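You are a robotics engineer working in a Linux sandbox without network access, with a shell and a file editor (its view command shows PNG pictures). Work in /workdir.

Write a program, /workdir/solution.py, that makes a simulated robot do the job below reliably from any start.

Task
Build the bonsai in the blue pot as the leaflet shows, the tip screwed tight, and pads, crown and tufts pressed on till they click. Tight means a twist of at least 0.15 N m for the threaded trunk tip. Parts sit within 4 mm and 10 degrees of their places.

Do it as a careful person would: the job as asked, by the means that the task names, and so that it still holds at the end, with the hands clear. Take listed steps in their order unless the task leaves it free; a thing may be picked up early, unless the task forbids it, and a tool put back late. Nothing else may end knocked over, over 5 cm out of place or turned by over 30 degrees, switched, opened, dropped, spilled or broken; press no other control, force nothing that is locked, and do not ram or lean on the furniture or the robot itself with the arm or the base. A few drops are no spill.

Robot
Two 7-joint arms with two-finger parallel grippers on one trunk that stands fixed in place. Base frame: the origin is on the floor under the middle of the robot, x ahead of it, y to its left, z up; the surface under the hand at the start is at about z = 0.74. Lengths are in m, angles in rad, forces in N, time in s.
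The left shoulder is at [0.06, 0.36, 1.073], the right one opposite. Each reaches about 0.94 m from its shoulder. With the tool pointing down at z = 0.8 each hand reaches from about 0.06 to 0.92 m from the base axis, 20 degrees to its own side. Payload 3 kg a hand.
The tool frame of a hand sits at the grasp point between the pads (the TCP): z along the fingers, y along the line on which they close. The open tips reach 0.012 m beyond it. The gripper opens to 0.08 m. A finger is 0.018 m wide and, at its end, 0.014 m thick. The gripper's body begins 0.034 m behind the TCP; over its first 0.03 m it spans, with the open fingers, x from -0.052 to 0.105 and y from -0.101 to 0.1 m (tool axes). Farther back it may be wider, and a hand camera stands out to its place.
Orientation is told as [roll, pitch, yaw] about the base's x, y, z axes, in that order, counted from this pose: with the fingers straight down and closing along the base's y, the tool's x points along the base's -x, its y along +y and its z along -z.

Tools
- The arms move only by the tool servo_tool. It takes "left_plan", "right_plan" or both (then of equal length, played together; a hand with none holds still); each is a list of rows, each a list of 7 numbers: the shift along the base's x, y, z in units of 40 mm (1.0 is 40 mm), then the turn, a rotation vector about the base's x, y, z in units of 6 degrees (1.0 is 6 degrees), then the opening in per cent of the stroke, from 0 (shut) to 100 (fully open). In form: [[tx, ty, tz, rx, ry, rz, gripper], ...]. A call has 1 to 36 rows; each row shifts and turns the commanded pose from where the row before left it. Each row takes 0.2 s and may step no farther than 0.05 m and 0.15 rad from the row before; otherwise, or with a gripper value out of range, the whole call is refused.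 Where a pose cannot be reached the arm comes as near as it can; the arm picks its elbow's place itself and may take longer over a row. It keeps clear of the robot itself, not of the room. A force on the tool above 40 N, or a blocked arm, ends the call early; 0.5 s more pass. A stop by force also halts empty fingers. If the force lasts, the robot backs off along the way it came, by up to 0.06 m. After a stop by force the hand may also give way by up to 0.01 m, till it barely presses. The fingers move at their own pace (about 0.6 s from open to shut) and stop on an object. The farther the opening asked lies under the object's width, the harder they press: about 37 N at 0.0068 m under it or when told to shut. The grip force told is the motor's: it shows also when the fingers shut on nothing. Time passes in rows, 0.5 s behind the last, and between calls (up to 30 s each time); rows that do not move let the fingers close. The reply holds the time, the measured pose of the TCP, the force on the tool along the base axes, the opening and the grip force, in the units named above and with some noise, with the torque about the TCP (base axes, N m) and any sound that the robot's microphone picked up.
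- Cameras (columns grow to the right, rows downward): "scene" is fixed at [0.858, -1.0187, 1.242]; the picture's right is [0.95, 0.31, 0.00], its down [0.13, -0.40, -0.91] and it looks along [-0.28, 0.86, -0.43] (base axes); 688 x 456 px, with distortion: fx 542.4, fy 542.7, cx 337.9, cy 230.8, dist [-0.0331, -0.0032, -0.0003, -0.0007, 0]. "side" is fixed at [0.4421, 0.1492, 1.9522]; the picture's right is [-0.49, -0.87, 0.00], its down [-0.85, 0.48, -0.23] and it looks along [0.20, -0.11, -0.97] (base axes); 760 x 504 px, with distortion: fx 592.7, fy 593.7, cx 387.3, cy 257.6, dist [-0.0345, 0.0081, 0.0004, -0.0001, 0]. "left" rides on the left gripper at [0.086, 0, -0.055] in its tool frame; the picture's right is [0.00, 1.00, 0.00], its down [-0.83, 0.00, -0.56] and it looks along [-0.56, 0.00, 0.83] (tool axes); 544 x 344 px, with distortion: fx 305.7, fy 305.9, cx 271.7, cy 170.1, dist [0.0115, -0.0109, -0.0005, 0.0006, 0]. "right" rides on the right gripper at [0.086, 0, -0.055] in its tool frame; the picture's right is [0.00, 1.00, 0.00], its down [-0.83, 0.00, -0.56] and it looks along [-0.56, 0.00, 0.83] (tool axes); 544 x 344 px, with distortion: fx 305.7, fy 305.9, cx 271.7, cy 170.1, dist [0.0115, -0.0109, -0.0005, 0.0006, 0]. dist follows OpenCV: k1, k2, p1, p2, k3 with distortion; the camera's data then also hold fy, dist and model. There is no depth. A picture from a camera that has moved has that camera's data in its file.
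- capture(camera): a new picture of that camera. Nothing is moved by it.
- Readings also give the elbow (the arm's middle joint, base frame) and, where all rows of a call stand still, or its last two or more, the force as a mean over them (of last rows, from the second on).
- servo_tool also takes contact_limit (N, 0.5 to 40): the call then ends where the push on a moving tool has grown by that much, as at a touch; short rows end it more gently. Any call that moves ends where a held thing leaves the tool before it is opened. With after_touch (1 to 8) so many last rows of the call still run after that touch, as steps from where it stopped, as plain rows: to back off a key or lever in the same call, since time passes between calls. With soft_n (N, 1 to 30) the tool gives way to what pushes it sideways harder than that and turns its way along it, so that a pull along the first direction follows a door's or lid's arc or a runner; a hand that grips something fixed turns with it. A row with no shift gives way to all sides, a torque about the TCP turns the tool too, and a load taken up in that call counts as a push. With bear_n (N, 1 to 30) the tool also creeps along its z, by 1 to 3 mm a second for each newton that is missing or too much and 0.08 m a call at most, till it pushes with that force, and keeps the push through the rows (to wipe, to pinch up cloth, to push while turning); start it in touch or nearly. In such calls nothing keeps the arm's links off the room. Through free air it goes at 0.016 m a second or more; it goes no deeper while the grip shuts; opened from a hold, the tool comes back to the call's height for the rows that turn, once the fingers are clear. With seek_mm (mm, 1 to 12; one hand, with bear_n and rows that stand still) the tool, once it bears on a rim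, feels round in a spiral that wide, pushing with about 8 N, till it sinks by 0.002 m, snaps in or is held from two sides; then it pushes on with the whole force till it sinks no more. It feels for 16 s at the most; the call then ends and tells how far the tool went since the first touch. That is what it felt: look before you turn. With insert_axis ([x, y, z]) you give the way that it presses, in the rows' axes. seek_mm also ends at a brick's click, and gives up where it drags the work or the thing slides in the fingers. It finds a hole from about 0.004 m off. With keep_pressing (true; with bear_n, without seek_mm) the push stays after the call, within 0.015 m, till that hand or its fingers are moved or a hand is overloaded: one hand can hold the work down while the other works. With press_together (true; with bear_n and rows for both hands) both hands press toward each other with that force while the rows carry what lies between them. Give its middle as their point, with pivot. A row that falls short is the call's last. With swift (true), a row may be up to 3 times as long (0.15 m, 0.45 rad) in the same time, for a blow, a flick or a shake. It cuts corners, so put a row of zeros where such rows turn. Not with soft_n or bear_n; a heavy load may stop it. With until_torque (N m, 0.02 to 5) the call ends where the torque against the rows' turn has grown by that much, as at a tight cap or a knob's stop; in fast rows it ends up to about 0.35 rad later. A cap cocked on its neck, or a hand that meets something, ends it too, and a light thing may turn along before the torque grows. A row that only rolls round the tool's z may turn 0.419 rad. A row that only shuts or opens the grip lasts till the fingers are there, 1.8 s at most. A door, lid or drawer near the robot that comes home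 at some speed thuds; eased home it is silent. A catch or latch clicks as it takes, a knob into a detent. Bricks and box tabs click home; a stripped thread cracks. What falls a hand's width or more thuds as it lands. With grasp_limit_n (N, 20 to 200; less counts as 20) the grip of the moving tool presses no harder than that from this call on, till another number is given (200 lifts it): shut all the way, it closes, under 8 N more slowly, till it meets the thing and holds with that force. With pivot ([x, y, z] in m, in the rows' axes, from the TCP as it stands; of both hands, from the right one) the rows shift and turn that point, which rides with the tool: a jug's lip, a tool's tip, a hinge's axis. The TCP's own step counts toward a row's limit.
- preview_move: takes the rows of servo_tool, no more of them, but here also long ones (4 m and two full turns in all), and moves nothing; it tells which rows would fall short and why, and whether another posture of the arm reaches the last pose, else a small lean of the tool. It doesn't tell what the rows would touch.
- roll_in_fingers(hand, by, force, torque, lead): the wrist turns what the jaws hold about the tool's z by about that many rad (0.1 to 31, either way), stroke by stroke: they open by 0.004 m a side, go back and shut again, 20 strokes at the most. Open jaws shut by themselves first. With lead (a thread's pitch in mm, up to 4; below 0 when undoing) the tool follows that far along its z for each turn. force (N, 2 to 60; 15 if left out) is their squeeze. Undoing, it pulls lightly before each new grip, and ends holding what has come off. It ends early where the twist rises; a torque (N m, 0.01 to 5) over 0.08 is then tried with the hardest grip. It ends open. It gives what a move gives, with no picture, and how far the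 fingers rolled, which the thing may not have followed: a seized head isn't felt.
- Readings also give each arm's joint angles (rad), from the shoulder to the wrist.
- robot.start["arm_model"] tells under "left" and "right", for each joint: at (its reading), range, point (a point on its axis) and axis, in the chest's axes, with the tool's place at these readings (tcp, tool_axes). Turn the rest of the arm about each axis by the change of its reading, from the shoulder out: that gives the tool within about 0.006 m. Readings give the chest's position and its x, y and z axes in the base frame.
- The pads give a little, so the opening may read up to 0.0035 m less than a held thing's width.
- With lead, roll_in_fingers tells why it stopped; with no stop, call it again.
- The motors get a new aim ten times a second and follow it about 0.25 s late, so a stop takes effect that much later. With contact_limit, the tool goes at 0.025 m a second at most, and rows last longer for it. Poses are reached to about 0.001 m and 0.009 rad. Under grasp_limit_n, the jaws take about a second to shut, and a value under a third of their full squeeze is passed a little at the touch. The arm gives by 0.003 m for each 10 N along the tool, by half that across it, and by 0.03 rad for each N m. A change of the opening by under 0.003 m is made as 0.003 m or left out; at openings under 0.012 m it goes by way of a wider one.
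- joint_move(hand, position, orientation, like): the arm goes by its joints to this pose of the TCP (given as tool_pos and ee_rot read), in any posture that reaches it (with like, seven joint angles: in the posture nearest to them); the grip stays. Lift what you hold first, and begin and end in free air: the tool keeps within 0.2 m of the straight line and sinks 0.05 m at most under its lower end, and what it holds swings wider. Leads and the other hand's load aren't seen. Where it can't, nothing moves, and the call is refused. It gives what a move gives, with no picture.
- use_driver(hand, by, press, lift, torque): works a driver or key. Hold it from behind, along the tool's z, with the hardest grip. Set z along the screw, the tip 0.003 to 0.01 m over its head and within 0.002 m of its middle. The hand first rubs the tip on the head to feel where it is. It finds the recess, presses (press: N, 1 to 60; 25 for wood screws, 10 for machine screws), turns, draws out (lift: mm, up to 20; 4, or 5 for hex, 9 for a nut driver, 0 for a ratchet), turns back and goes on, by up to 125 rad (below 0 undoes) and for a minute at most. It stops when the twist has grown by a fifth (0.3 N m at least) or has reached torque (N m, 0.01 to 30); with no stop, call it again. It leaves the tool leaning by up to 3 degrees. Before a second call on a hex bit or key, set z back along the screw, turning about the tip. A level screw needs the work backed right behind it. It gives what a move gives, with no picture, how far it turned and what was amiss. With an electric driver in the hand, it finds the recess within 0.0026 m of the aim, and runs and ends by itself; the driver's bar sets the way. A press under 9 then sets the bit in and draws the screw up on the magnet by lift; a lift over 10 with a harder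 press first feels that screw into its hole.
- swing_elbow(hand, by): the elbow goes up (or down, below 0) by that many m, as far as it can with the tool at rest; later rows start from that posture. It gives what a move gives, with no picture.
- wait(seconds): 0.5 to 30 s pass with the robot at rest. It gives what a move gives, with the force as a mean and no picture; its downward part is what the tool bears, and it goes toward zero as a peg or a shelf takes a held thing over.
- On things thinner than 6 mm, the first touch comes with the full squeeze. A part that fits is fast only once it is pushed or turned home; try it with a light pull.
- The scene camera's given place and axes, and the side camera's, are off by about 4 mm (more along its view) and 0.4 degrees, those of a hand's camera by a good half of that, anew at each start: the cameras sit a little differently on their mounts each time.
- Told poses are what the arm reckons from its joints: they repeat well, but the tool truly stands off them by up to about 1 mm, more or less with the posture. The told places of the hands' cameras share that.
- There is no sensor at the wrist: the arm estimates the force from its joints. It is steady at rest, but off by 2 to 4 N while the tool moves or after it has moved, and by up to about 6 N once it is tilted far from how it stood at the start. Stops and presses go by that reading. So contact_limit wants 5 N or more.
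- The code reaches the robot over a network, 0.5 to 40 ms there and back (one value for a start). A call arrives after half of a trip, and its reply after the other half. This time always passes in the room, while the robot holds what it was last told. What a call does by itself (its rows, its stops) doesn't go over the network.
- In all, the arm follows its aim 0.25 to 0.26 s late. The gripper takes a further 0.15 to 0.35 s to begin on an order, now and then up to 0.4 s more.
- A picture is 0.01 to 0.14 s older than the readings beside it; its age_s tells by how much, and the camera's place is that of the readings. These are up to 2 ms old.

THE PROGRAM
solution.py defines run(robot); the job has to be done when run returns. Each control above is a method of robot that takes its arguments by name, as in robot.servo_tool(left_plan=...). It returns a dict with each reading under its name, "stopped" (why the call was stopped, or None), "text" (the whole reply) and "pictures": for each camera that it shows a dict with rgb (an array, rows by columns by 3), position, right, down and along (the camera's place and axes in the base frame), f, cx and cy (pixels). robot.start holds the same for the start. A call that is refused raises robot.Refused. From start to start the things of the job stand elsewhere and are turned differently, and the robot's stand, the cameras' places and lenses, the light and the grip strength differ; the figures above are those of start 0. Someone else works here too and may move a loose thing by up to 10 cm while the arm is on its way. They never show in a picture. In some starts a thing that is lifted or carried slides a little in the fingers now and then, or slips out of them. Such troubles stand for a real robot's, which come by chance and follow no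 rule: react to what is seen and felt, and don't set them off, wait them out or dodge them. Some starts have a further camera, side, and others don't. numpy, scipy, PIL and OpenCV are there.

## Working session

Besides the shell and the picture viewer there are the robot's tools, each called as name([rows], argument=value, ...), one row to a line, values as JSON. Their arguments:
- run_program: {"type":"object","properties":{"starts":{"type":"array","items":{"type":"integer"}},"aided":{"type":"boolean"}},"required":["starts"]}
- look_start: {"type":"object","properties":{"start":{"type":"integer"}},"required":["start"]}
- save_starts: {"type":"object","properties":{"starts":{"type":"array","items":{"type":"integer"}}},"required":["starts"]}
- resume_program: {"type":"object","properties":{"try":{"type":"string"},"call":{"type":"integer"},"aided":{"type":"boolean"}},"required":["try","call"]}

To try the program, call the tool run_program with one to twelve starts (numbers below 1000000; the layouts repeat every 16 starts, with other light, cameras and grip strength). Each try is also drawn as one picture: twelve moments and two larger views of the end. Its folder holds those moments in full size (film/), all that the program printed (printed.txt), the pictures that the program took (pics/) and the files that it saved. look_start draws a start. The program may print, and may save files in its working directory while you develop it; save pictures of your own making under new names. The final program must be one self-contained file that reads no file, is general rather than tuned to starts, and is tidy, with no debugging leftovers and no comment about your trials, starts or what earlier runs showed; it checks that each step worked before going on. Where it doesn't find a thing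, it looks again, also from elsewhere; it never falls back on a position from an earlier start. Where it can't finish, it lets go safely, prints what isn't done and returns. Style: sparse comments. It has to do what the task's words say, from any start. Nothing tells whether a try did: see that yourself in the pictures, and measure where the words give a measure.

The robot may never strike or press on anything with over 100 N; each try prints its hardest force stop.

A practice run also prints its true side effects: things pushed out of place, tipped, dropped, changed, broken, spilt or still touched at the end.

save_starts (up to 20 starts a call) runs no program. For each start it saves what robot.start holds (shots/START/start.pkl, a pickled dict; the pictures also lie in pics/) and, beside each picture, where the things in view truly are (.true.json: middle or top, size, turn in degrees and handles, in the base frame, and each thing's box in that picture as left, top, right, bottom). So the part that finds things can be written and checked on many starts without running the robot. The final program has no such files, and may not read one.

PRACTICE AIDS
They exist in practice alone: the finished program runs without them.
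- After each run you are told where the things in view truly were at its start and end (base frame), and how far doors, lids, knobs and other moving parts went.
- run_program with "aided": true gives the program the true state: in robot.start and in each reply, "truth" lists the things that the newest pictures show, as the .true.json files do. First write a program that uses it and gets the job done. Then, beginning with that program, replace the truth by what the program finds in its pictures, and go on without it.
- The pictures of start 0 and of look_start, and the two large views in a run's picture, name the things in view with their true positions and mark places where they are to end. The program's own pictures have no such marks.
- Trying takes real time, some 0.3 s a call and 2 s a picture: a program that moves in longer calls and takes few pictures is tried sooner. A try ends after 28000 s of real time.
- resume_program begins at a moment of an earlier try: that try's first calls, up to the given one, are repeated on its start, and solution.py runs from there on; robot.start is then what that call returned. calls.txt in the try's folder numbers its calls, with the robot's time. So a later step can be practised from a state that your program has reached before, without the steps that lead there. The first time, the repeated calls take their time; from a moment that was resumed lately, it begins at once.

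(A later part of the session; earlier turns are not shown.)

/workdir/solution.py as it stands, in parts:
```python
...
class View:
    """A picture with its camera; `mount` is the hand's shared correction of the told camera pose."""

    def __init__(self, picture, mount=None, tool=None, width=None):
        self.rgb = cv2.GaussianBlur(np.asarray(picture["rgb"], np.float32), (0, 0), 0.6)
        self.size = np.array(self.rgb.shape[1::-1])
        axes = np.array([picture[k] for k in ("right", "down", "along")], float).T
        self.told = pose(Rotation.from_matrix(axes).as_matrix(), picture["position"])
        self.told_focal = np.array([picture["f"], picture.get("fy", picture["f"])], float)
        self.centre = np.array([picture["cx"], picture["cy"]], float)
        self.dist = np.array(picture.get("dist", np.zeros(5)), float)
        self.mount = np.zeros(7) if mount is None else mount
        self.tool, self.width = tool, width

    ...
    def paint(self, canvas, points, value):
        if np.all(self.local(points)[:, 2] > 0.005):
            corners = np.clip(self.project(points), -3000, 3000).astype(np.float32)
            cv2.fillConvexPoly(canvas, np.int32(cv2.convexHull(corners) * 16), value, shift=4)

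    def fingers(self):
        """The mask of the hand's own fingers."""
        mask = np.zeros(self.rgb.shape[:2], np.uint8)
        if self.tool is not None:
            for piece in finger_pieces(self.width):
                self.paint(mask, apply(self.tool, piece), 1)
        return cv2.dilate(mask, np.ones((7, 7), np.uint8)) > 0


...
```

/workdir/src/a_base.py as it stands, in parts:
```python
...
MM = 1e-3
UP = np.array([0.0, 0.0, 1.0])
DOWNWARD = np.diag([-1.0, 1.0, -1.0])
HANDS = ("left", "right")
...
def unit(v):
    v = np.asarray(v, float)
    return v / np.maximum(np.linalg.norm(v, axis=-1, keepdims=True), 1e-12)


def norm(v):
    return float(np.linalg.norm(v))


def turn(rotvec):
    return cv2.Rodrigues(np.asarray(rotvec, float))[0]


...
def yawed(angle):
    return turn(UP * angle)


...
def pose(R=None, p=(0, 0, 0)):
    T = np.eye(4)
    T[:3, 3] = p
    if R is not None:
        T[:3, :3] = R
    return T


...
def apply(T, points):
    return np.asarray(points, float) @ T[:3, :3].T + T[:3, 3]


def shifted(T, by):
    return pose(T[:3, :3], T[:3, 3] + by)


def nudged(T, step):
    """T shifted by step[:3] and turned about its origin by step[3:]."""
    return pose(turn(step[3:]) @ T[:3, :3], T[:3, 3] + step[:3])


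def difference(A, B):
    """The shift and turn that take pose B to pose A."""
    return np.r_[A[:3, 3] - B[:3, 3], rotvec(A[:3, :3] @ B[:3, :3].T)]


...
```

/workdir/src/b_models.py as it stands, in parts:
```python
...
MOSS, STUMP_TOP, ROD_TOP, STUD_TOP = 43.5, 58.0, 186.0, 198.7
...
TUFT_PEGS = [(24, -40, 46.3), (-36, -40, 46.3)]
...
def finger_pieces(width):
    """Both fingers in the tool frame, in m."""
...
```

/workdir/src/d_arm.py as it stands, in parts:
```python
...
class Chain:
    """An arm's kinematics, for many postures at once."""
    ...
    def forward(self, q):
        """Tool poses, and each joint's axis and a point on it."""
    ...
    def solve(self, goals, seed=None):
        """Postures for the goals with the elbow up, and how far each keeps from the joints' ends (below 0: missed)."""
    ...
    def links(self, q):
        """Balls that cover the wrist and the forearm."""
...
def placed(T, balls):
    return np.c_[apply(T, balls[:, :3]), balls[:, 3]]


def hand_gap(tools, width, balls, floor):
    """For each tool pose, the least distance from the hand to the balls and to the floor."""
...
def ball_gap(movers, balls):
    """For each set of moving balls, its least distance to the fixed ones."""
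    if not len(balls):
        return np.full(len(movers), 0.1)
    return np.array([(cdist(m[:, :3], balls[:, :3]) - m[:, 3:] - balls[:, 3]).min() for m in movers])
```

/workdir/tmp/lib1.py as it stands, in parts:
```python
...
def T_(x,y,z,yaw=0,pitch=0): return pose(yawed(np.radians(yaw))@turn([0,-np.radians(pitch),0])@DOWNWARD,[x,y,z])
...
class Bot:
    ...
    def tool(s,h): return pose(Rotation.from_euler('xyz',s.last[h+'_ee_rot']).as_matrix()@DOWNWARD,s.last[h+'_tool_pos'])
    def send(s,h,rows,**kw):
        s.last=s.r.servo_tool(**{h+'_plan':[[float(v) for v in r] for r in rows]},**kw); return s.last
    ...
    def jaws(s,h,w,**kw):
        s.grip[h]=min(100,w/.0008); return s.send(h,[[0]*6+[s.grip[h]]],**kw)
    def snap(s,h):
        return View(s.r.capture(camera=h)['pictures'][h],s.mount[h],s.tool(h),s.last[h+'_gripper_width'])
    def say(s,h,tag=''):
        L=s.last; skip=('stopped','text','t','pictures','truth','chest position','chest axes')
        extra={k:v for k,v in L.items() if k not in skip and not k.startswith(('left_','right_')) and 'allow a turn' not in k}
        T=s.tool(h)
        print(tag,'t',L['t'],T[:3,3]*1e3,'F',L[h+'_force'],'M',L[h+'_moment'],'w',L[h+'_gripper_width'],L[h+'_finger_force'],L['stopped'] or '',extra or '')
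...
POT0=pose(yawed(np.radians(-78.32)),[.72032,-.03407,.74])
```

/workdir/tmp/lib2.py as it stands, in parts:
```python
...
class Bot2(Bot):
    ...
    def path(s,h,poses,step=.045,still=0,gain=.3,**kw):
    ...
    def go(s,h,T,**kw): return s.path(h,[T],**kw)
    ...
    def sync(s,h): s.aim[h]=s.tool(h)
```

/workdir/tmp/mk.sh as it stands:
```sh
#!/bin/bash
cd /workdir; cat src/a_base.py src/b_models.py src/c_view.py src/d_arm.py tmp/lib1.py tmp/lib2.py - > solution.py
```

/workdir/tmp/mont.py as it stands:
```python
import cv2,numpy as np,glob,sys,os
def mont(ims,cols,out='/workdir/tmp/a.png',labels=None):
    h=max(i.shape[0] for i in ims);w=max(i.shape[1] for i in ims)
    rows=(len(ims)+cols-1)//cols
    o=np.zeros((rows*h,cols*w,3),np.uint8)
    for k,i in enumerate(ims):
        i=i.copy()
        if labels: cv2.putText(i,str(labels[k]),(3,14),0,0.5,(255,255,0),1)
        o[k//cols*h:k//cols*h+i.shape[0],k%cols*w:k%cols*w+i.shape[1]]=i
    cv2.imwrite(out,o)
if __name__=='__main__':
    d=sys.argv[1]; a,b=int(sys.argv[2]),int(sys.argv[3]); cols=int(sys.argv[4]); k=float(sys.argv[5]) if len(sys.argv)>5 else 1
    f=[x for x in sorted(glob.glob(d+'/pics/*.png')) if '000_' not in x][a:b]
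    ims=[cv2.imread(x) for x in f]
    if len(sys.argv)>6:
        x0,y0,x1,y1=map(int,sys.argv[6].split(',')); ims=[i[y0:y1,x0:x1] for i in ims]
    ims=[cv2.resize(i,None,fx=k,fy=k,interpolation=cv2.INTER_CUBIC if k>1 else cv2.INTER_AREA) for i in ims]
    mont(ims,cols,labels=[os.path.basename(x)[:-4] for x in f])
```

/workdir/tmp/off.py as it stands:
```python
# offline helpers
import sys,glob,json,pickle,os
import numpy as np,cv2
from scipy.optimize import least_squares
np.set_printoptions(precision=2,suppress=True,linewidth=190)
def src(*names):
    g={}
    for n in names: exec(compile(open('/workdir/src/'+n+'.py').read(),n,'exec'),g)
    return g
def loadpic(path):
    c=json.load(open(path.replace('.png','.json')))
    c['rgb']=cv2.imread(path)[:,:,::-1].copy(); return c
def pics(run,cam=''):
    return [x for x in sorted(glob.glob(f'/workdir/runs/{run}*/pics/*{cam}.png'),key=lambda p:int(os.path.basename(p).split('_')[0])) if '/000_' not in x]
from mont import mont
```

resume_program(try="013_start0", call=34)

```text
start 0: the program ran to its end; ended at 183 s after 18 calls; force stops 0; side effects: none; picture: runs/014_start0/film.png
truly, at the start (base frame, m): glazed pot middle [0.72, -0.035, 0.839], turned -78.0 degrees; large rock middle [0.581, 0.051, 0.76], turned -60.0 degrees; medium rock middle [0.597, -0.028, 0.755], turned 109.0 degrees; small rock middle [0.511, -0.069, 0.753], turned -135.0 degrees; thickest trunk section middle [0.868, 0.169, 0.755], turned 86.0 degrees; thick trunk section middle [0.614, 0.353, 0.768], turned -4.0 degrees; medium trunk section middle [0.601, 0.156, 0.768], turned -91.0 degrees; thin trunk section middle [0.489, 0.243, 0.759], turned 76.0 degrees; thinnest trunk section middle [0.703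, 0.189, 0.768], turned 4.0 degrees; blossom tuft middle [0.856, -0.023, 0.75], turned 152.0 degrees; blossom tuft middle [0.581, -0.191, 0.75], turned 3.0 degrees; foliage pad middle [0.683, -0.497, 0.75], turned 6.0 degrees; foliage pad middle [0.539, -0.296, 0.75], turned 144.0 degrees; foliage pad middle [0.563, -0.467, 0.75], turned 43.0 degrees; foliage pad middle [0.583, -0.094, 0.75], turned 0.0 degrees; foliage pad middle [0.788, -0.349, 0.75], turned 141.0 degrees
truly, at the end (base frame, m): glazed pot middle [0.721, -0.035, 0.839], turned -78.0 degrees; large rock middle [0.581, 0.051, 0.76], turned -60.0 degrees; medium rock middle [0.597, -0.028, 0.755], turned 109.0 degrees; small rock middle [0.511, -0.069, 0.753], turned -135.0 degrees; thickest trunk section middle [0.868, 0.169, 0.755], turned 86.0 degrees; thick trunk section middle [0.614, 0.353, 0.768], turned -4.0 degrees; medium trunk section middle [0.601, 0.156, 0.768], turned -91.0 degrees; thin trunk section middle [0.489, 0.243, 0.759], turned 76.0 degrees; thinnest trunk section middle [0.703, 0.189, 0.768], turned 4.0 degrees; blossom tuft middle [0.856, -0.023, 0.75], turned 152.0 degrees; blossom tuft middle [0.581, -0.191, 0.75], turned 3.0 degrees; foliage pad middle [0.683, -0.497, 0.75], turned 6.0 degrees; foliage pad middle [0.539, -0.296, 0.75], turned 144.0 degrees; foliage pad middle [0.563, -0.467, 0.75], turned 43.0 degrees; foliage pad middle [0.583, -0.094, 0.75], turned 0.0 degrees; foliage pad middle [0.788, -0.349, 0.75], turned 141.0 degrees
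 0.01] w 0.0387 0.0  {'fingers rolled': 6.283, 'strokes': 4}
t: 81.0
left_tool_pos: [0.7345, -0.0232, 0.9454]
left_ee_rot: [-0.002, 0.003, -0.784]
left_force: [1.4, 1.1, -0.7]
left_mean force: [1.51, 1.13, -0.75]
left_moment: [-0.04, 0.24, 0.01]
left_gripper_width: 0.0387
left_finger_force: 0.0
left_joint angles: [0.698, 0.927, -0.323, 1.005, 0.272, 1.25, -0.  -0.03]
right_gripper_width: 0.08
right_finger_force: 0.0
right_joint angles: [-0.34, -0.641, 0.211, 2.719, 0.152, 1.061, -0.243]
right_elbow: [-0.051, -0.3019, 1.3749]
chest position: [-0.0, 0.0, 1.073]
chest axes: [[1.0, 0.0, 0.0], [0.0, 1.0, 0.0], [0.0, 0.0, 1.0]]
fingers rolled: 6.283
strokes: 4
0 [ 0.15  0.08 -7.18] 0.9919354838709677
at t 83.0 [734.3 -23.7 946.5] F [1.9, 2.2, -0.2] M [-0.03, 0.13, 0.19] w 0.0387 0.0  
rolled t 156.6 [735.7 -23.3 943.5] F [1.3, -0.3, -0.9] M [0.09, 0.16, 0.18] w 0.0387 0.0 the twist at the wrist rose to the torque asked for {'fingers rolled': 18.221, 'strokes': 8}
t: 156.6
left_tool_pos: [0.7357, -0.0233, 0.9435]
left_ee_rot: [-0.003, 0.002, -3.07]
left_force: [1.3, -0.3, -0.9]
left_mean force: [1.26, -0.48, -0.95]
left_moment: [0.09, 0.16, 0.18]
left_gripper_width: 0.0387
left_finger_force: 0.0
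left_joint angles: [0.305, 0.942, 0.382, 1.0, -0.328, 1.253, -2. t_joint angles: [-0.339, -0.641, 0.209, 2.719, 0.15, 1.061, -0.243]
right_elbow: [-0.051, -0.3019, 1.3749]
chest position: [-0.0, 0.0, 1.073]
chest axes: [[1.0, 0.0, 0.0], [0.0, 1.0, 0.0], [0.0, 0.0, 1.0]]
fingers rolled: 18.221
strokes: 8
stopped: the twist at the wrist rose to the torque asked for
1 [  0.28   0.2  -11.3 ] 1.0
at t 161.7 [734.3 -23.7 943.6] F [1.3, 1.6, 0.0] M [0.02, 0.17, 0.11] w 0.0387 0.1  
rolled t 180.6 [735.  -23.5 943.3] F [-0.1, 1.5, 0.9] M [-0.07, 0.06, 0.04] w 0.0387 0.0 the twist at the wrist rose to the torque asked for {'fingers rolled': 2.025, 'strokes': 3}
t: 180.6
left_tool_pos: [0.735, -0.0235, 0.9433]
left_ee_rot: [0.002, 0.002, -1.875]
left_force: [-0.1, 1.5, 0.9]
left_mean force: [-0.11, 1.54, 0.93]
left_moment: [-0.07, 0.06, 0.04]
left_gripper_width: 0.0387
left_finger_force: 0.0
left_joint angles: [0.384, 0.915, 0.234, 1.018, -0.199, 1.229, -1. t_joint angles: [-0.339, -0.641, 0.209, 2.719, 0.15, 1.061, -0.243]
right_elbow: [-0.0511, -0.3029, 1.3751]
chest position: [-0.0, 0.0, 1.073]
chest axes: [[1.0, 0.0, 0.0], [0.0, 1.0, 0.0], [0.0, 0.0, 1.0]]
fingers rolled: 2.025
strokes: 3
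stopped: the twist at the wrist rose to the torque asked for
2 [  0.37   0.25 -10.88] 1.0
```

```bash
cd /workdir/runs/014_start0; head -8 printed.txt | cut -c1-250; python3 - <<'E'
import sys; sys.path.insert(0,'/workdir/tmp')
from off import *
ims=[cv2.imread(f'o{i}.png')[150:550,350:750] for i in ('a',0,1,2)]
mont(ims,4)
E
cat calls.txt | tail -20
```

```text
slack [0.31] [[-0.11 -0.63 -0.    2.72 -0.    1.05 -0.12]]
reached [ 0.    0.1  -0.3   7.   -2.01 -1.99] [-0.34, -0.644, 0.211, 2.721, 0.154, 1.058, -0.243]
slack [0.35] [[ 0.52  0.87  0.    0.88 -0.    1.39 -0.27]]
reached [ 0.53  0.6   0.    2.82 -2.83 -3.6 ] [0.862, 0.991, -0.756, 0.852, 0.611, 1.471, -0.471]
a [ 0.34  0.34 -7.39] 1.0
at t 51.4 [734.4 -23.3 946.2] F [1.0, 0.3, 0.5] M [0.17, 0.13, 0.02] w 0.0403 0.0  
rolled t 81.0 [734.5 -23.2 945.4] F [1.4, 1.1, -0.7] M [-0.04, 0.24, 0.01] w 0.0387 0.0  {'fingers rolled': 6.283, 'strokes': 4}
t: 81.0
33 37.0 s capture
34 37.0 s capture
35 38.5 s servo_tool
36 43.0 s servo_tool
37 44.0 s servo_tool
38 49.3 s servo_tool
39 50.2 s servo_tool
40 50.2 s capture
41 51.4 s servo_tool
42 81.0 s roll_in_fingers
43 81.8 s servo_tool
44 81.8 s capture
45 83.0 s servo_tool
46 156.6 s roll_in_fingers
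47 160.5 s servo_tool
48 160.5 s capture
49 161.7 s servo_tool
50 180.6 s roll_in_fingers
51 182.7 s servo_tool
52 182.7 s capture
```

View /workdir/tmp/a.png

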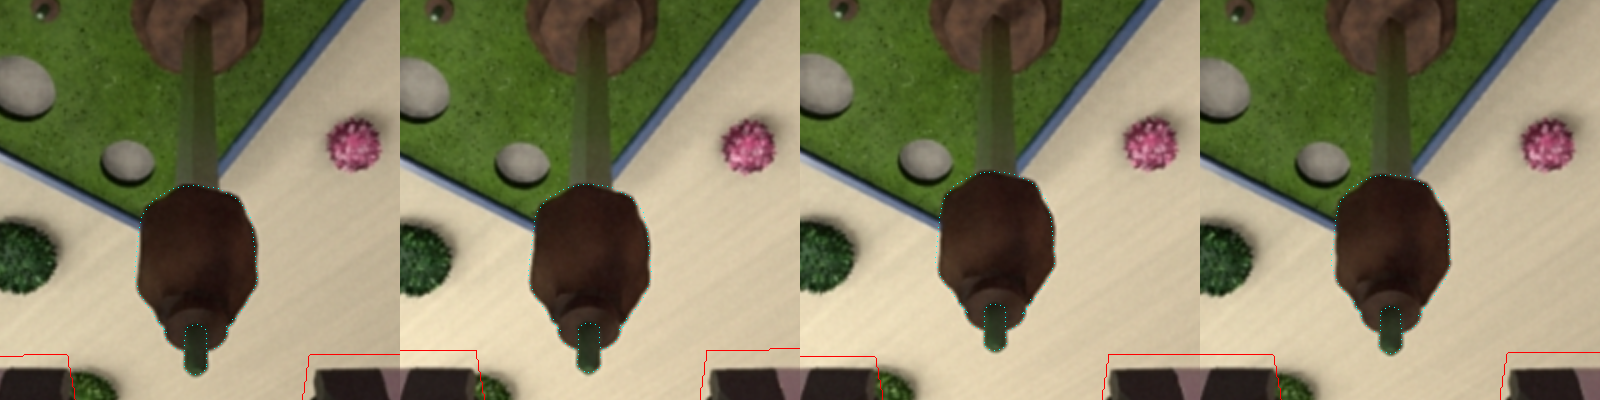

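```bash
cd /workdir; tmp/mk.sh <<'E'
def run(robot):
    b=Bot2(robot); h='left'
    stud=apply(POT0,np.array([-8,16,STUD_TOP])*MM)
    b.go(h,T_(stud[0]+.0003,stud[1]+.0002,stud[2]+.003,-45),step=.02); b.say(h,'at')
    b.jaws(h,0); 
    for i in range(24):
        b.send(h,[[0,0,0,0,0,-.25,0]]+[[0]*7]*2); L=b.last; print(i,np.degrees(L[h+'_ee_rot'][2]),L[h+'_moment'],L[h+'_force'],L[h+'_gripper_width'],L.get('heard',''))
    b.jaws(h,.04); b.say(h)
    b.sync(h); b.go(h,T_(stud[0],stud[1],stud[2]+.05,-45)); b.snap(h)
E
```

```text
(no output)
```

resume_program(try="014_start0", call=48)

```text
start 0: the program ran to its end; ended at 193 s after 29 calls; force stops 0; side effects: none; picture: runs/015_start0/film.png
truly, at the start (base frame, m): glazed pot middle [0.72, -0.035, 0.839], turned -78.0 degrees; large rock middle [0.581, 0.051, 0.76], turned -60.0 degrees; medium rock middle [0.597, -0.028, 0.755], turned 109.0 degrees; small rock middle [0.511, -0.069, 0.753], turned -135.0 degrees; thickest trunk section middle [0.868, 0.169, 0.755], turned 86.0 degrees; thick trunk section middle [0.614, 0.353, 0.768], turned -4.0 degrees; medium trunk section middle [0.601, 0.156, 0.768], turned -91.0 degrees; thin trunk section middle [0.489, 0.243, 0.759], turned 76.0 degrees; thinnest trunk section middle [0.703, 0.189, 0.768], turned 4.0 degrees; blossom tuft middle [0.856, -0.023, 0.75], turned 152.0 degrees; blossom tuft middle [0.581, -0.191, 0.75], turned 3.0 degrees; foliage pad middle [0.683, -0.497, 0.75], turned 6.0 degrees; foliage pad middle [0.539, -0.296, 0.75], turned 144.0 degrees; foliage pad middle [0.563, -0.467, 0.75], turned 43.0 degrees; foliage pad middle [0.583, -0.094, 0.75], turned 0.0 degrees; foliage pad middle [0.788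, -0.349, 0.75], turned 141.0 degrees
truly, at the end (base frame, m): glazed pot middle [0.721, -0.035, 0.839], turned -78.0 degrees; large rock middle [0.581, 0.051, 0.76], turned -60.0 degrees; medium rock middle [0.597, -0.028, 0.755], turned 109.0 degrees; small rock middle [0.511, -0.069, 0.753], turned -135.0 degrees; thickest trunk section middle [0.868, 0.169, 0.755], turned 86.0 degrees; thick trunk section middle [0.614, 0.353, 0.768], turned -4.0 degrees; medium trunk section middle [0.601, 0.156, 0.768], turned -91.0 degrees; thin trunk section middle [0.489, 0.243, 0.759], turned 76.0 degrees; thinnest trunk section middle [0.703, 0.189, 0.768], turned 4.0 degrees; blossom tuft middle [0.856, -0.023, 0.75], turned 152.0 degrees; blossom tuft middle [0.581, -0.191, 0.75], turned 3.0 degrees; foliage pad middle [0.683, -0.497, 0.75], turned 6.0 degrees; foliage pad middle [0.539, -0.296, 0.75], turned 144.0 degrees; foliage pad middle [0.563, -0.467, 0.75], turned 43.0 degrees; foliage pad middle [0.583, -0.094, 0.75], turned 0.0 degrees; foliage pad middle [0.788, -0.349, 0.75], turned 141.0 degrees
at t 161.7 [734.1 -23.  941.8] F [1.1, 0.8, 0.9] M [0.06, 0.11, 0.08] w 0.0387 0.1  
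0 -45.77932783095278 [-0.05, 0.23, 0.21] [0.2, 1.7, 0.6] 0.0246 
1 -47.498201216345244 [0.01, 0.29, 0.31] [1.0, 1.1, -0.7] 0.0246 
2 -49.10248304271155 [-0.08, 0.31, 0.47] [2.5, 1.5, -0.2] 0.025 
3 -50.42028597151244 [0.04, 0.24, 0.34] [1.4, 0.5, 0.6] 0.025 
4 -52.02456779787875 [-0.25, 0.21, 0.36] [1.7, 2.3, -0.9] 0.025 
5 -53.57155384473197 [0.06, 0.11, 0.24] [1.1, -0.2, -0.4] 0.025 
6 -55.17583567109828 [0.04, 0.26, 0.2] [2.2, 0.6, -0.5] 0.025 
7 -56.7228217179515 [0.08, 0.26, 0.23] [1.4, -0.4, 0.7] 0.025 
8 -58.21251198529164 [0.01, 0.11, 0.18] [0.3, 0.6, -0.2] 0.0246 
9 -59.816793811657945 [0.05, 0.07, 0.06] [0.8, 0.6, 0.8] 0.0246 
10 -61.421075638024256 [0.2, 0.29, 0.11] [1.6, -0.9, -0.4] 0.0246 
11 -62.79617434633823 [0.09, 0.01, 0.14] [0.7, 1.3, 1.9] 0.0246 
12 -64.28586461367837 [0.05, 0.07, 0.26] [1.1, 1.2, 0.8] 0.0246 
13 -65.48907598345309 [-0.12, -0.16, 0.21] [0.2, 2.4, 0.1] 0.0246 
14 -67.09335780981941 [0.05, -0.03, 0.21] [2.0, 0.7, 0.9] 0.0246 
15 -68.52575229764645 [0.14, -0.06, 0.28] [1.3, 0.1, -0.9] 0.0246 
16 -70.24462568303893 [0.19, 0.04, 0.29] [1.2, -0.5, -1.9] 0.0243 
17 -71.6197243913529 [0.06, 0.08, 0.29] [0.7, 0.5, -0.4] 0.0243 
18 -72.99482309966687 [0.19, -0.06, 0.31] [-0.2, -0.7, -1.2] 0.0246 
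19 -74.82828804408551 [0.14, 0.04, 0.21] [0.3, 1.4, 0.1] 0.0246 
20 -76.08879519337333 [0.19, -0.02, 0.2] [3.6, 0.2, 0.4] 0.0246 
21 -77.69307701973963 [-0.01, 0.29, 0.2] [6.3, 1.2, 0.6] 0.0246 
22 -79.41195040513209 [0.01, -0.06, 0.12] [2.9, 2.7, 1.0] 0.0243 
23 -80.6724575544199 [-0.03, -0.04, 0.07] [1.6, 3.3, -0.8] 0.0243 
 t 191.2 [734.5 -22.8 941.6] F [2.1, 1.7, 0.1] M [-0.07, 0.22, 0.02] w 0.0403 0.3
```

```bash
cd /workdir
sed -n 8,16p runs/010_start0/calls.txt; tmp/mk.sh <<'E'
def run(robot):
    b=Bot2(robot); h='right'; yaw=11.68
    peg=apply(POT0,np.array(TUFT_PEGS[0])*MM)
    b.go(h,T_(peg[0]+.0005,peg[1]+.0008,peg[2]+.0135+.010,yaw),step=.005); b.say(h,'over')
    b.send(h,[[0]*7]*3,bear_n=18,seek_mm=4); b.say(h,'seek'); print(b.last['text'][-400:])
    b.snap(h); b.last=robot.wait(seconds=.5); b.say(h)
    b.jaws(h,.04); b.say(h,'open'); b.sync(h); b.go(h,shifted(b.tool(h),[0,0,.04])); b.snap(h); b.say(h)
E
```

```text
8 8.4 s capture
9 9.6 s servo_tool
10 9.6 s capture
11 11.0 s servo_tool
12 11.0 s capture
13 12.2 s servo_tool
14 12.2 s capture
15 13.4 s servo_tool
16 14.5 s servo_tool
```

resume_program(try="010_start0", call=13)

```text
start 0: the program ran to its end; ended at 19 s after 7 calls; force stops 0; side effects: none; picture: runs/016_start0/film.png
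truly, at the start (base frame, m): glazed pot middle [0.72, -0.035, 0.839], turned -78.0 degrees; large rock middle [0.581, 0.051, 0.76], turned -60.0 degrees; medium rock middle [0.597, -0.028, 0.755], turned 109.0 degrees; small rock middle [0.511, -0.069, 0.753], turned -135.0 degrees; thickest trunk section middle [0.868, 0.169, 0.755], turned 86.0 degrees; thick trunk section middle [0.614, 0.353, 0.768], turned -4.0 degrees; medium trunk section middle [0.601, 0.156, 0.768], turned -91.0 degrees; thin trunk section middle [0.489, 0.243, 0.759], turned 76.0 degrees; thinnest trunk section middle [0.703, 0.189, 0.768], turned 4.0 degrees; blossom tuft middle [0.856, -0.023, 0.75], turned 152.0 degrees; blossom tuft middle [0.581, -0.191, 0.75], turned 3.0 degrees; foliage pad middle [0.683, -0.497, 0.75], turned 6.0 degrees; foliage pad middle [0.539, -0.296, 0.75], turned 144.0 degrees; foliage pad middle [0.563, -0.467, 0.75], turned 43.0 degrees; foliage pad middle [0.583, -0.094, 0.75], turned 0.0 degrees; foliage pad middle [0.788, -0.349, 0.75], turned 141.0 degrees
truly, at the end (base frame, m): glazed pot middle [0.72, -0.035, 0.839], turned -78.0 degrees; large rock middle [0.581, 0.051, 0.76], turned -60.0 degrees; medium rock middle [0.597, -0.028, 0.755], turned 109.0 degrees; small rock middle [0.511, -0.069, 0.753], turned -135.0 degrees; thickest trunk section middle [0.868, 0.169, 0.755], turned 86.0 degrees; thick trunk section middle [0.614, 0.353, 0.768], turned -4.0 degrees; medium trunk section middle [0.601, 0.156, 0.768], turned -91.0 degrees; thin trunk section middle [0.489, 0.243, 0.759], turned 76.0 degrees; thinnest trunk section middle [0.703, 0.189, 0.768], turned 4.0 degrees; blossom tuft middle [0.856, -0.023, 0.75], turned 152.0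 degrees; blossom tuft middle [0.686, -0.067, 0.796], turned 2.0 degrees; foliage pad middle [0.683, -0.497, 0.75], turned 6.0 degrees; foliage pad middle [0.539, -0.296, 0.75], turned 144.0 degrees; foliage pad middle [0.563, -0.467, 0.75], turned 43.0 degrees; foliage pad middle [0.583, -0.094, 0.75], turned 0.0 degrees; foliage pad middle [0.788, -0.349, 0.75], turned 141.0 degrees
over t 13.1 [686.5 -65.5 809.5] F [1.6, -2.0, 1.0] M [0.21, 0.18, 0.03] w 0.0259 37.0  
seek t 16.3 [684.8 -67.2 799.2] F [1.6, -1.3, 0.4] M [0.08, 0.03, 0.05] w 0.0259 37.1 stopped in row 3 (right hand): it sank and bears again, or is held from two sides; the commanded pose is now the measured one {'the right tool went since the first touch': [-0.0018, -0.0015, -0.0087], 'heard': 'snap', 'stopped in row 3 (right hand)': 'it sank and bears again, or is held from two sides; the commanded pose is now the measured one'}
ow: [0.325, -0.261, 1.2361]
right joints allow a turn about the tool's z of: [2.269, -4.363]
the right tool went since the first touch: [-0.0018, -0.0015, -0.0087]
chest position: [-0.0, 0.0, 1.073]
chest axes: [[1.0, 0.0, 0.0], [0.0, 1.0, 0.0], [0.0, 0.0, 1.0]]
heard: snap
stopped in row 3 (right hand): it sank and bears again, or is held from two sides; the commanded pose is now the measured one
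 t 17.4 [684.8 -67.2 799.2] F [1.0, -1.3, 0.6] M [0.07, 0.01, 0.05] w 0.0259 37.1  
open t 18.5 [684.7 -67.2 799.2] F [0.9, -1.7, 0.6] M [0.1, 0.02, 0.05] w 0.0397 0.2  
 t 19.4 [684.7 -67.5 839.5] F [3.0, -0.3, 0.8] M [0.0, 0.28, 0.02] w 0.0397 0.0
```

```bash
cd /workdir
cat > src/e_hand.py <<'E'


# ---------------------------------------------------------------- one arm with its hand and camera

FAST, SLOW, CREEP = 0.04, 0.005, 0.002  # m a row
TOUCH = 8.0
OPEN = 0.08


class Trouble(Exception):
    """A step went wrong and has to be begun afresh."""


class Hand:
    def __init__(self, robot, name, readings):
        self.robot, self.name, self.readings = robot, name, readings
        chest = pose(np.array(robot.start["chest axes"]).T, robot.start["chest position"])
        self.chain = Chain(robot.start["arm_model"][name], chest)
        self.side = 1 if name == "left" else -1
        self.mount, self.gain = np.zeros(7), np.ones(3)
        self.aim, self.opening = self.tool, self.width
        self.part, self.hold = None, None  # what is held, and its pose in the tool frame

    @property
    def tool(self):
        R = Rotation.from_euler("xyz", self.readings[self.name + "_ee_rot"]).as_matrix()
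        return pose(R @ DOWNWARD, self.readings[self.name + "_tool_pos"])

    @property
    def width(self):
        return self.readings[self.name + "_gripper_width"]

    @property
    def joints(self):
        return np.array(self.readings[self.name + "_joint angles"])

    def note(self, reply):
        self.readings.update(reply)
        if reply["stopped"]:
            self.aim = self.tool
        return reply

    def play(self, steps, **options):
        rows = [[*map(float, d[:3] / 0.04), *map(float, np.degrees(d[3:]) / 6), float(100 * self.opening / OPEN)]
                for d in steps]
        for first in range(0, len(rows), 36):
            reply = self.note(self.robot.servo_tool(**{self.name + "_plan": rows[first:first + 36]}, **options))
            if reply["stopped"]:
                break
        return reply

    def follow(self, *legs, **options):
        """Goes straight from pose to pose; each leg is a pose and the length of its rows."""
        lag = difference(self.tool, self.aim)
        at, steps = nudged(self.aim, lag * (0.3 if norm(lag[:3]) < 0.002 else 0)), []
        for T, step in legs:
            d = difference(T, at)
            n = int(max(1, np.ceil(norm(d[:3]) / step), np.ceil(norm(d[3:]) / 0.14)))
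            at, steps = T, steps + [d / n] * n
        self.aim = at
        return self.play(steps, **options)

    def go(self, T, step=FAST):
        if self.follow((T, step))["stopped"]:
            raise Trouble(f"the {self.name} arm met something")

    def settle(self, T):
        for _ in range(3):
            self.go(T, 0.015)
            if norm(difference(self.tool, T)[:3]) < 0.0006:
                break

    def feel(self, T):
        """Goes to T slowly, ending at a touch; tells how far it stayed off."""
        way = T[:3, 3] - self.tool[:3, 3]
        near = [(shifted(T, -unit(way) * 0.014), SLOW)] if norm(way) > 0.018 else []
        self.follow(*near, (T, CREEP), contact_limit=TOUCH)
        return norm(T[:3, 3] - self.tool[:3, 3])

    def rise(self, by, step=0.015):
        self.go(shifted(self.tool, UP * by), step)

    def jaws(self, opening):
        self.opening = min(opening, OPEN)
        self.play([np.zeros(6)])

    def look(self):
        picture = self.robot.capture(camera=self.name)["pictures"][self.name]
        return View(picture, self.mount, self.gain, self.tool, self.width)

    def gaps(self, tools, postures, width, balls, floor):
        """The room round the hand and the arm at each pose."""
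        room, height = hand_gap(tools, width, balls, floor)
        return np.minimum(room, ball_gap(self.chain.links(postures), balls[balls[:, 2] > floor + 0.03]) - 0.005), height

    def travel(self, goal, balls, floor):
        """Goes up, across by the joints and down, no higher than it takes to keep clear."""
        best = None
        for height in floor + np.arange(0.06, 0.45, 0.03):
            ends = np.array([shifted(T, UP * max(0, height - T[2, 3])) for T in (self.tool, goal)])
            first, last = self.chain.solve(ends[:1], self.joints)[0], self.chain.solve(ends[1:])[0]
            postures = first + np.linspace(0, 1, int(np.abs(last - first).max() / 0.03) + 3)[:, None] * (last - first)
            tools = self.chain.forward(postures)[0]
            room = np.minimum(*self.gaps(tools, postures, self.width, balls, floor))
            if self.part is not None:
                load = np.array([placed(T @ self.hold, BALLS[self.part.kind]) for T in tools])
                room = np.minimum(room, np.minimum(ball_gap(load, balls), load[..., 2].min(1) - floor - 0.02))
            along = np.linalg.norm(tools[:, None, :3, 3] - ends[:, :3, 3], axis=-1).min(1)
            turned = np.minimum(*(np.abs(postures - q).max(1) for q in (first, last)))
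            spare = (room - np.minimum(0.002 + 0.5 * along + 0.05 * turned, 0.022)).min()
            if best is None or spare > best[0]:
                best = spare, tools
            if spare > 0:
                break
        spare, tools = best
        if spare < -0.015:
            raise Trouble(f"no clear way for the {self.name} arm")
        self.run_through(tools, goal)

    def run_through(self, tools, goal):
        way = [tools[0]]
        for T, after in zip(tools[1:], tools[2:]):
            d = difference(after, way[-1])
            if norm(d[:3]) > FAST or norm(d[3:]) > 0.14:
                way.append(T)
        legs = [(way[0], 0.03)] + [(T, FAST) for T in way + [tools[-1]] * 2] + [(goal, 0.025)]
        if self.follow(*legs)["stopped"]:
            raise Trouble(f"the {self.name} arm met something")
        miss = difference(self.tool, goal)
        if norm(miss[:3]) > 0.006 or norm(miss[3:]) > 0.05:
            self.aim = self.tool
            raise Trouble(f"the {self.name} arm fell short")
E
python3 - <<'E'
import re
p='/workdir/src/c_view.py'; s=open(p).read()
s=s.replace('''def __init__(self, picture, mount=None, tool=None, width=None):
        self.rgb = cv2.GaussianBlur(np.asarray(picture["rgb"], np.float32), (0, 0), 0.6)''','''def __init__(self, picture, mount, gain, tool, width):
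        self.rgb = cv2.GaussianBlur(np.asarray(picture["rgb"], np.float32), (0, 0), 0.6)''').replace('''        self.mount = np.zeros(7) if mount is None else mount
        self.tool, self.width = tool, width''','''        self.mount, self.gain, self.tool, self.width = mount, gain, tool, width''').replace('''        if self.tool is not None:
            for piece in finger_pieces(self.width):
                self.paint(mask, apply(self.tool, piece), 1)''','''        for piece in finger_pieces(self.width):
            self.paint(mask, apply(self.tool, piece), 1)''')
open(p,'w').write(s)
E
cat > tmp/mk.sh <<'E'
#!/bin/bash
cd /workdir; cat src/a_base.py src/b_models.py src/c_view.py src/d_arm.py src/e_hand.py - > solution.py
E
tmp/mk.sh <<'E'
import pickle
def facing(x,y,z,yaw=0,pitch=0): return pose(yawed(np.radians(yaw))@turn([0,-np.radians(pitch),0])@DOWNWARD,[x,y,z])
def run(robot):
    readings=dict(robot.start); hands=[Hand(robot,h,readings) for h in HANDS]; none=np.array([[0,0,0,.01]]); out=[]
    for hand in hands: hand.travel(facing(.40,hand.side*.42,1.08,0,-10),none,.74)
    for hand in hands:
        for x,y,p in ((.40,.42,-10),(.62,.42,12),(.62,.24,12),(.62,.08,-15),(.40,.1,-10)):
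            hand.travel(facing(x,hand.side*y,1.08,0,p),none,.74)
            pic=robot.capture(camera=hand.name)['pictures'][hand.name]
            out.append((hand.name,pic,hand.tool,hand.width))
        hand.travel(facing(.36,hand.side*.42,1.05),none,.74)
    pickle.dump(out,open('views.pkl','wb'))
E
```

```text
(no output)
```

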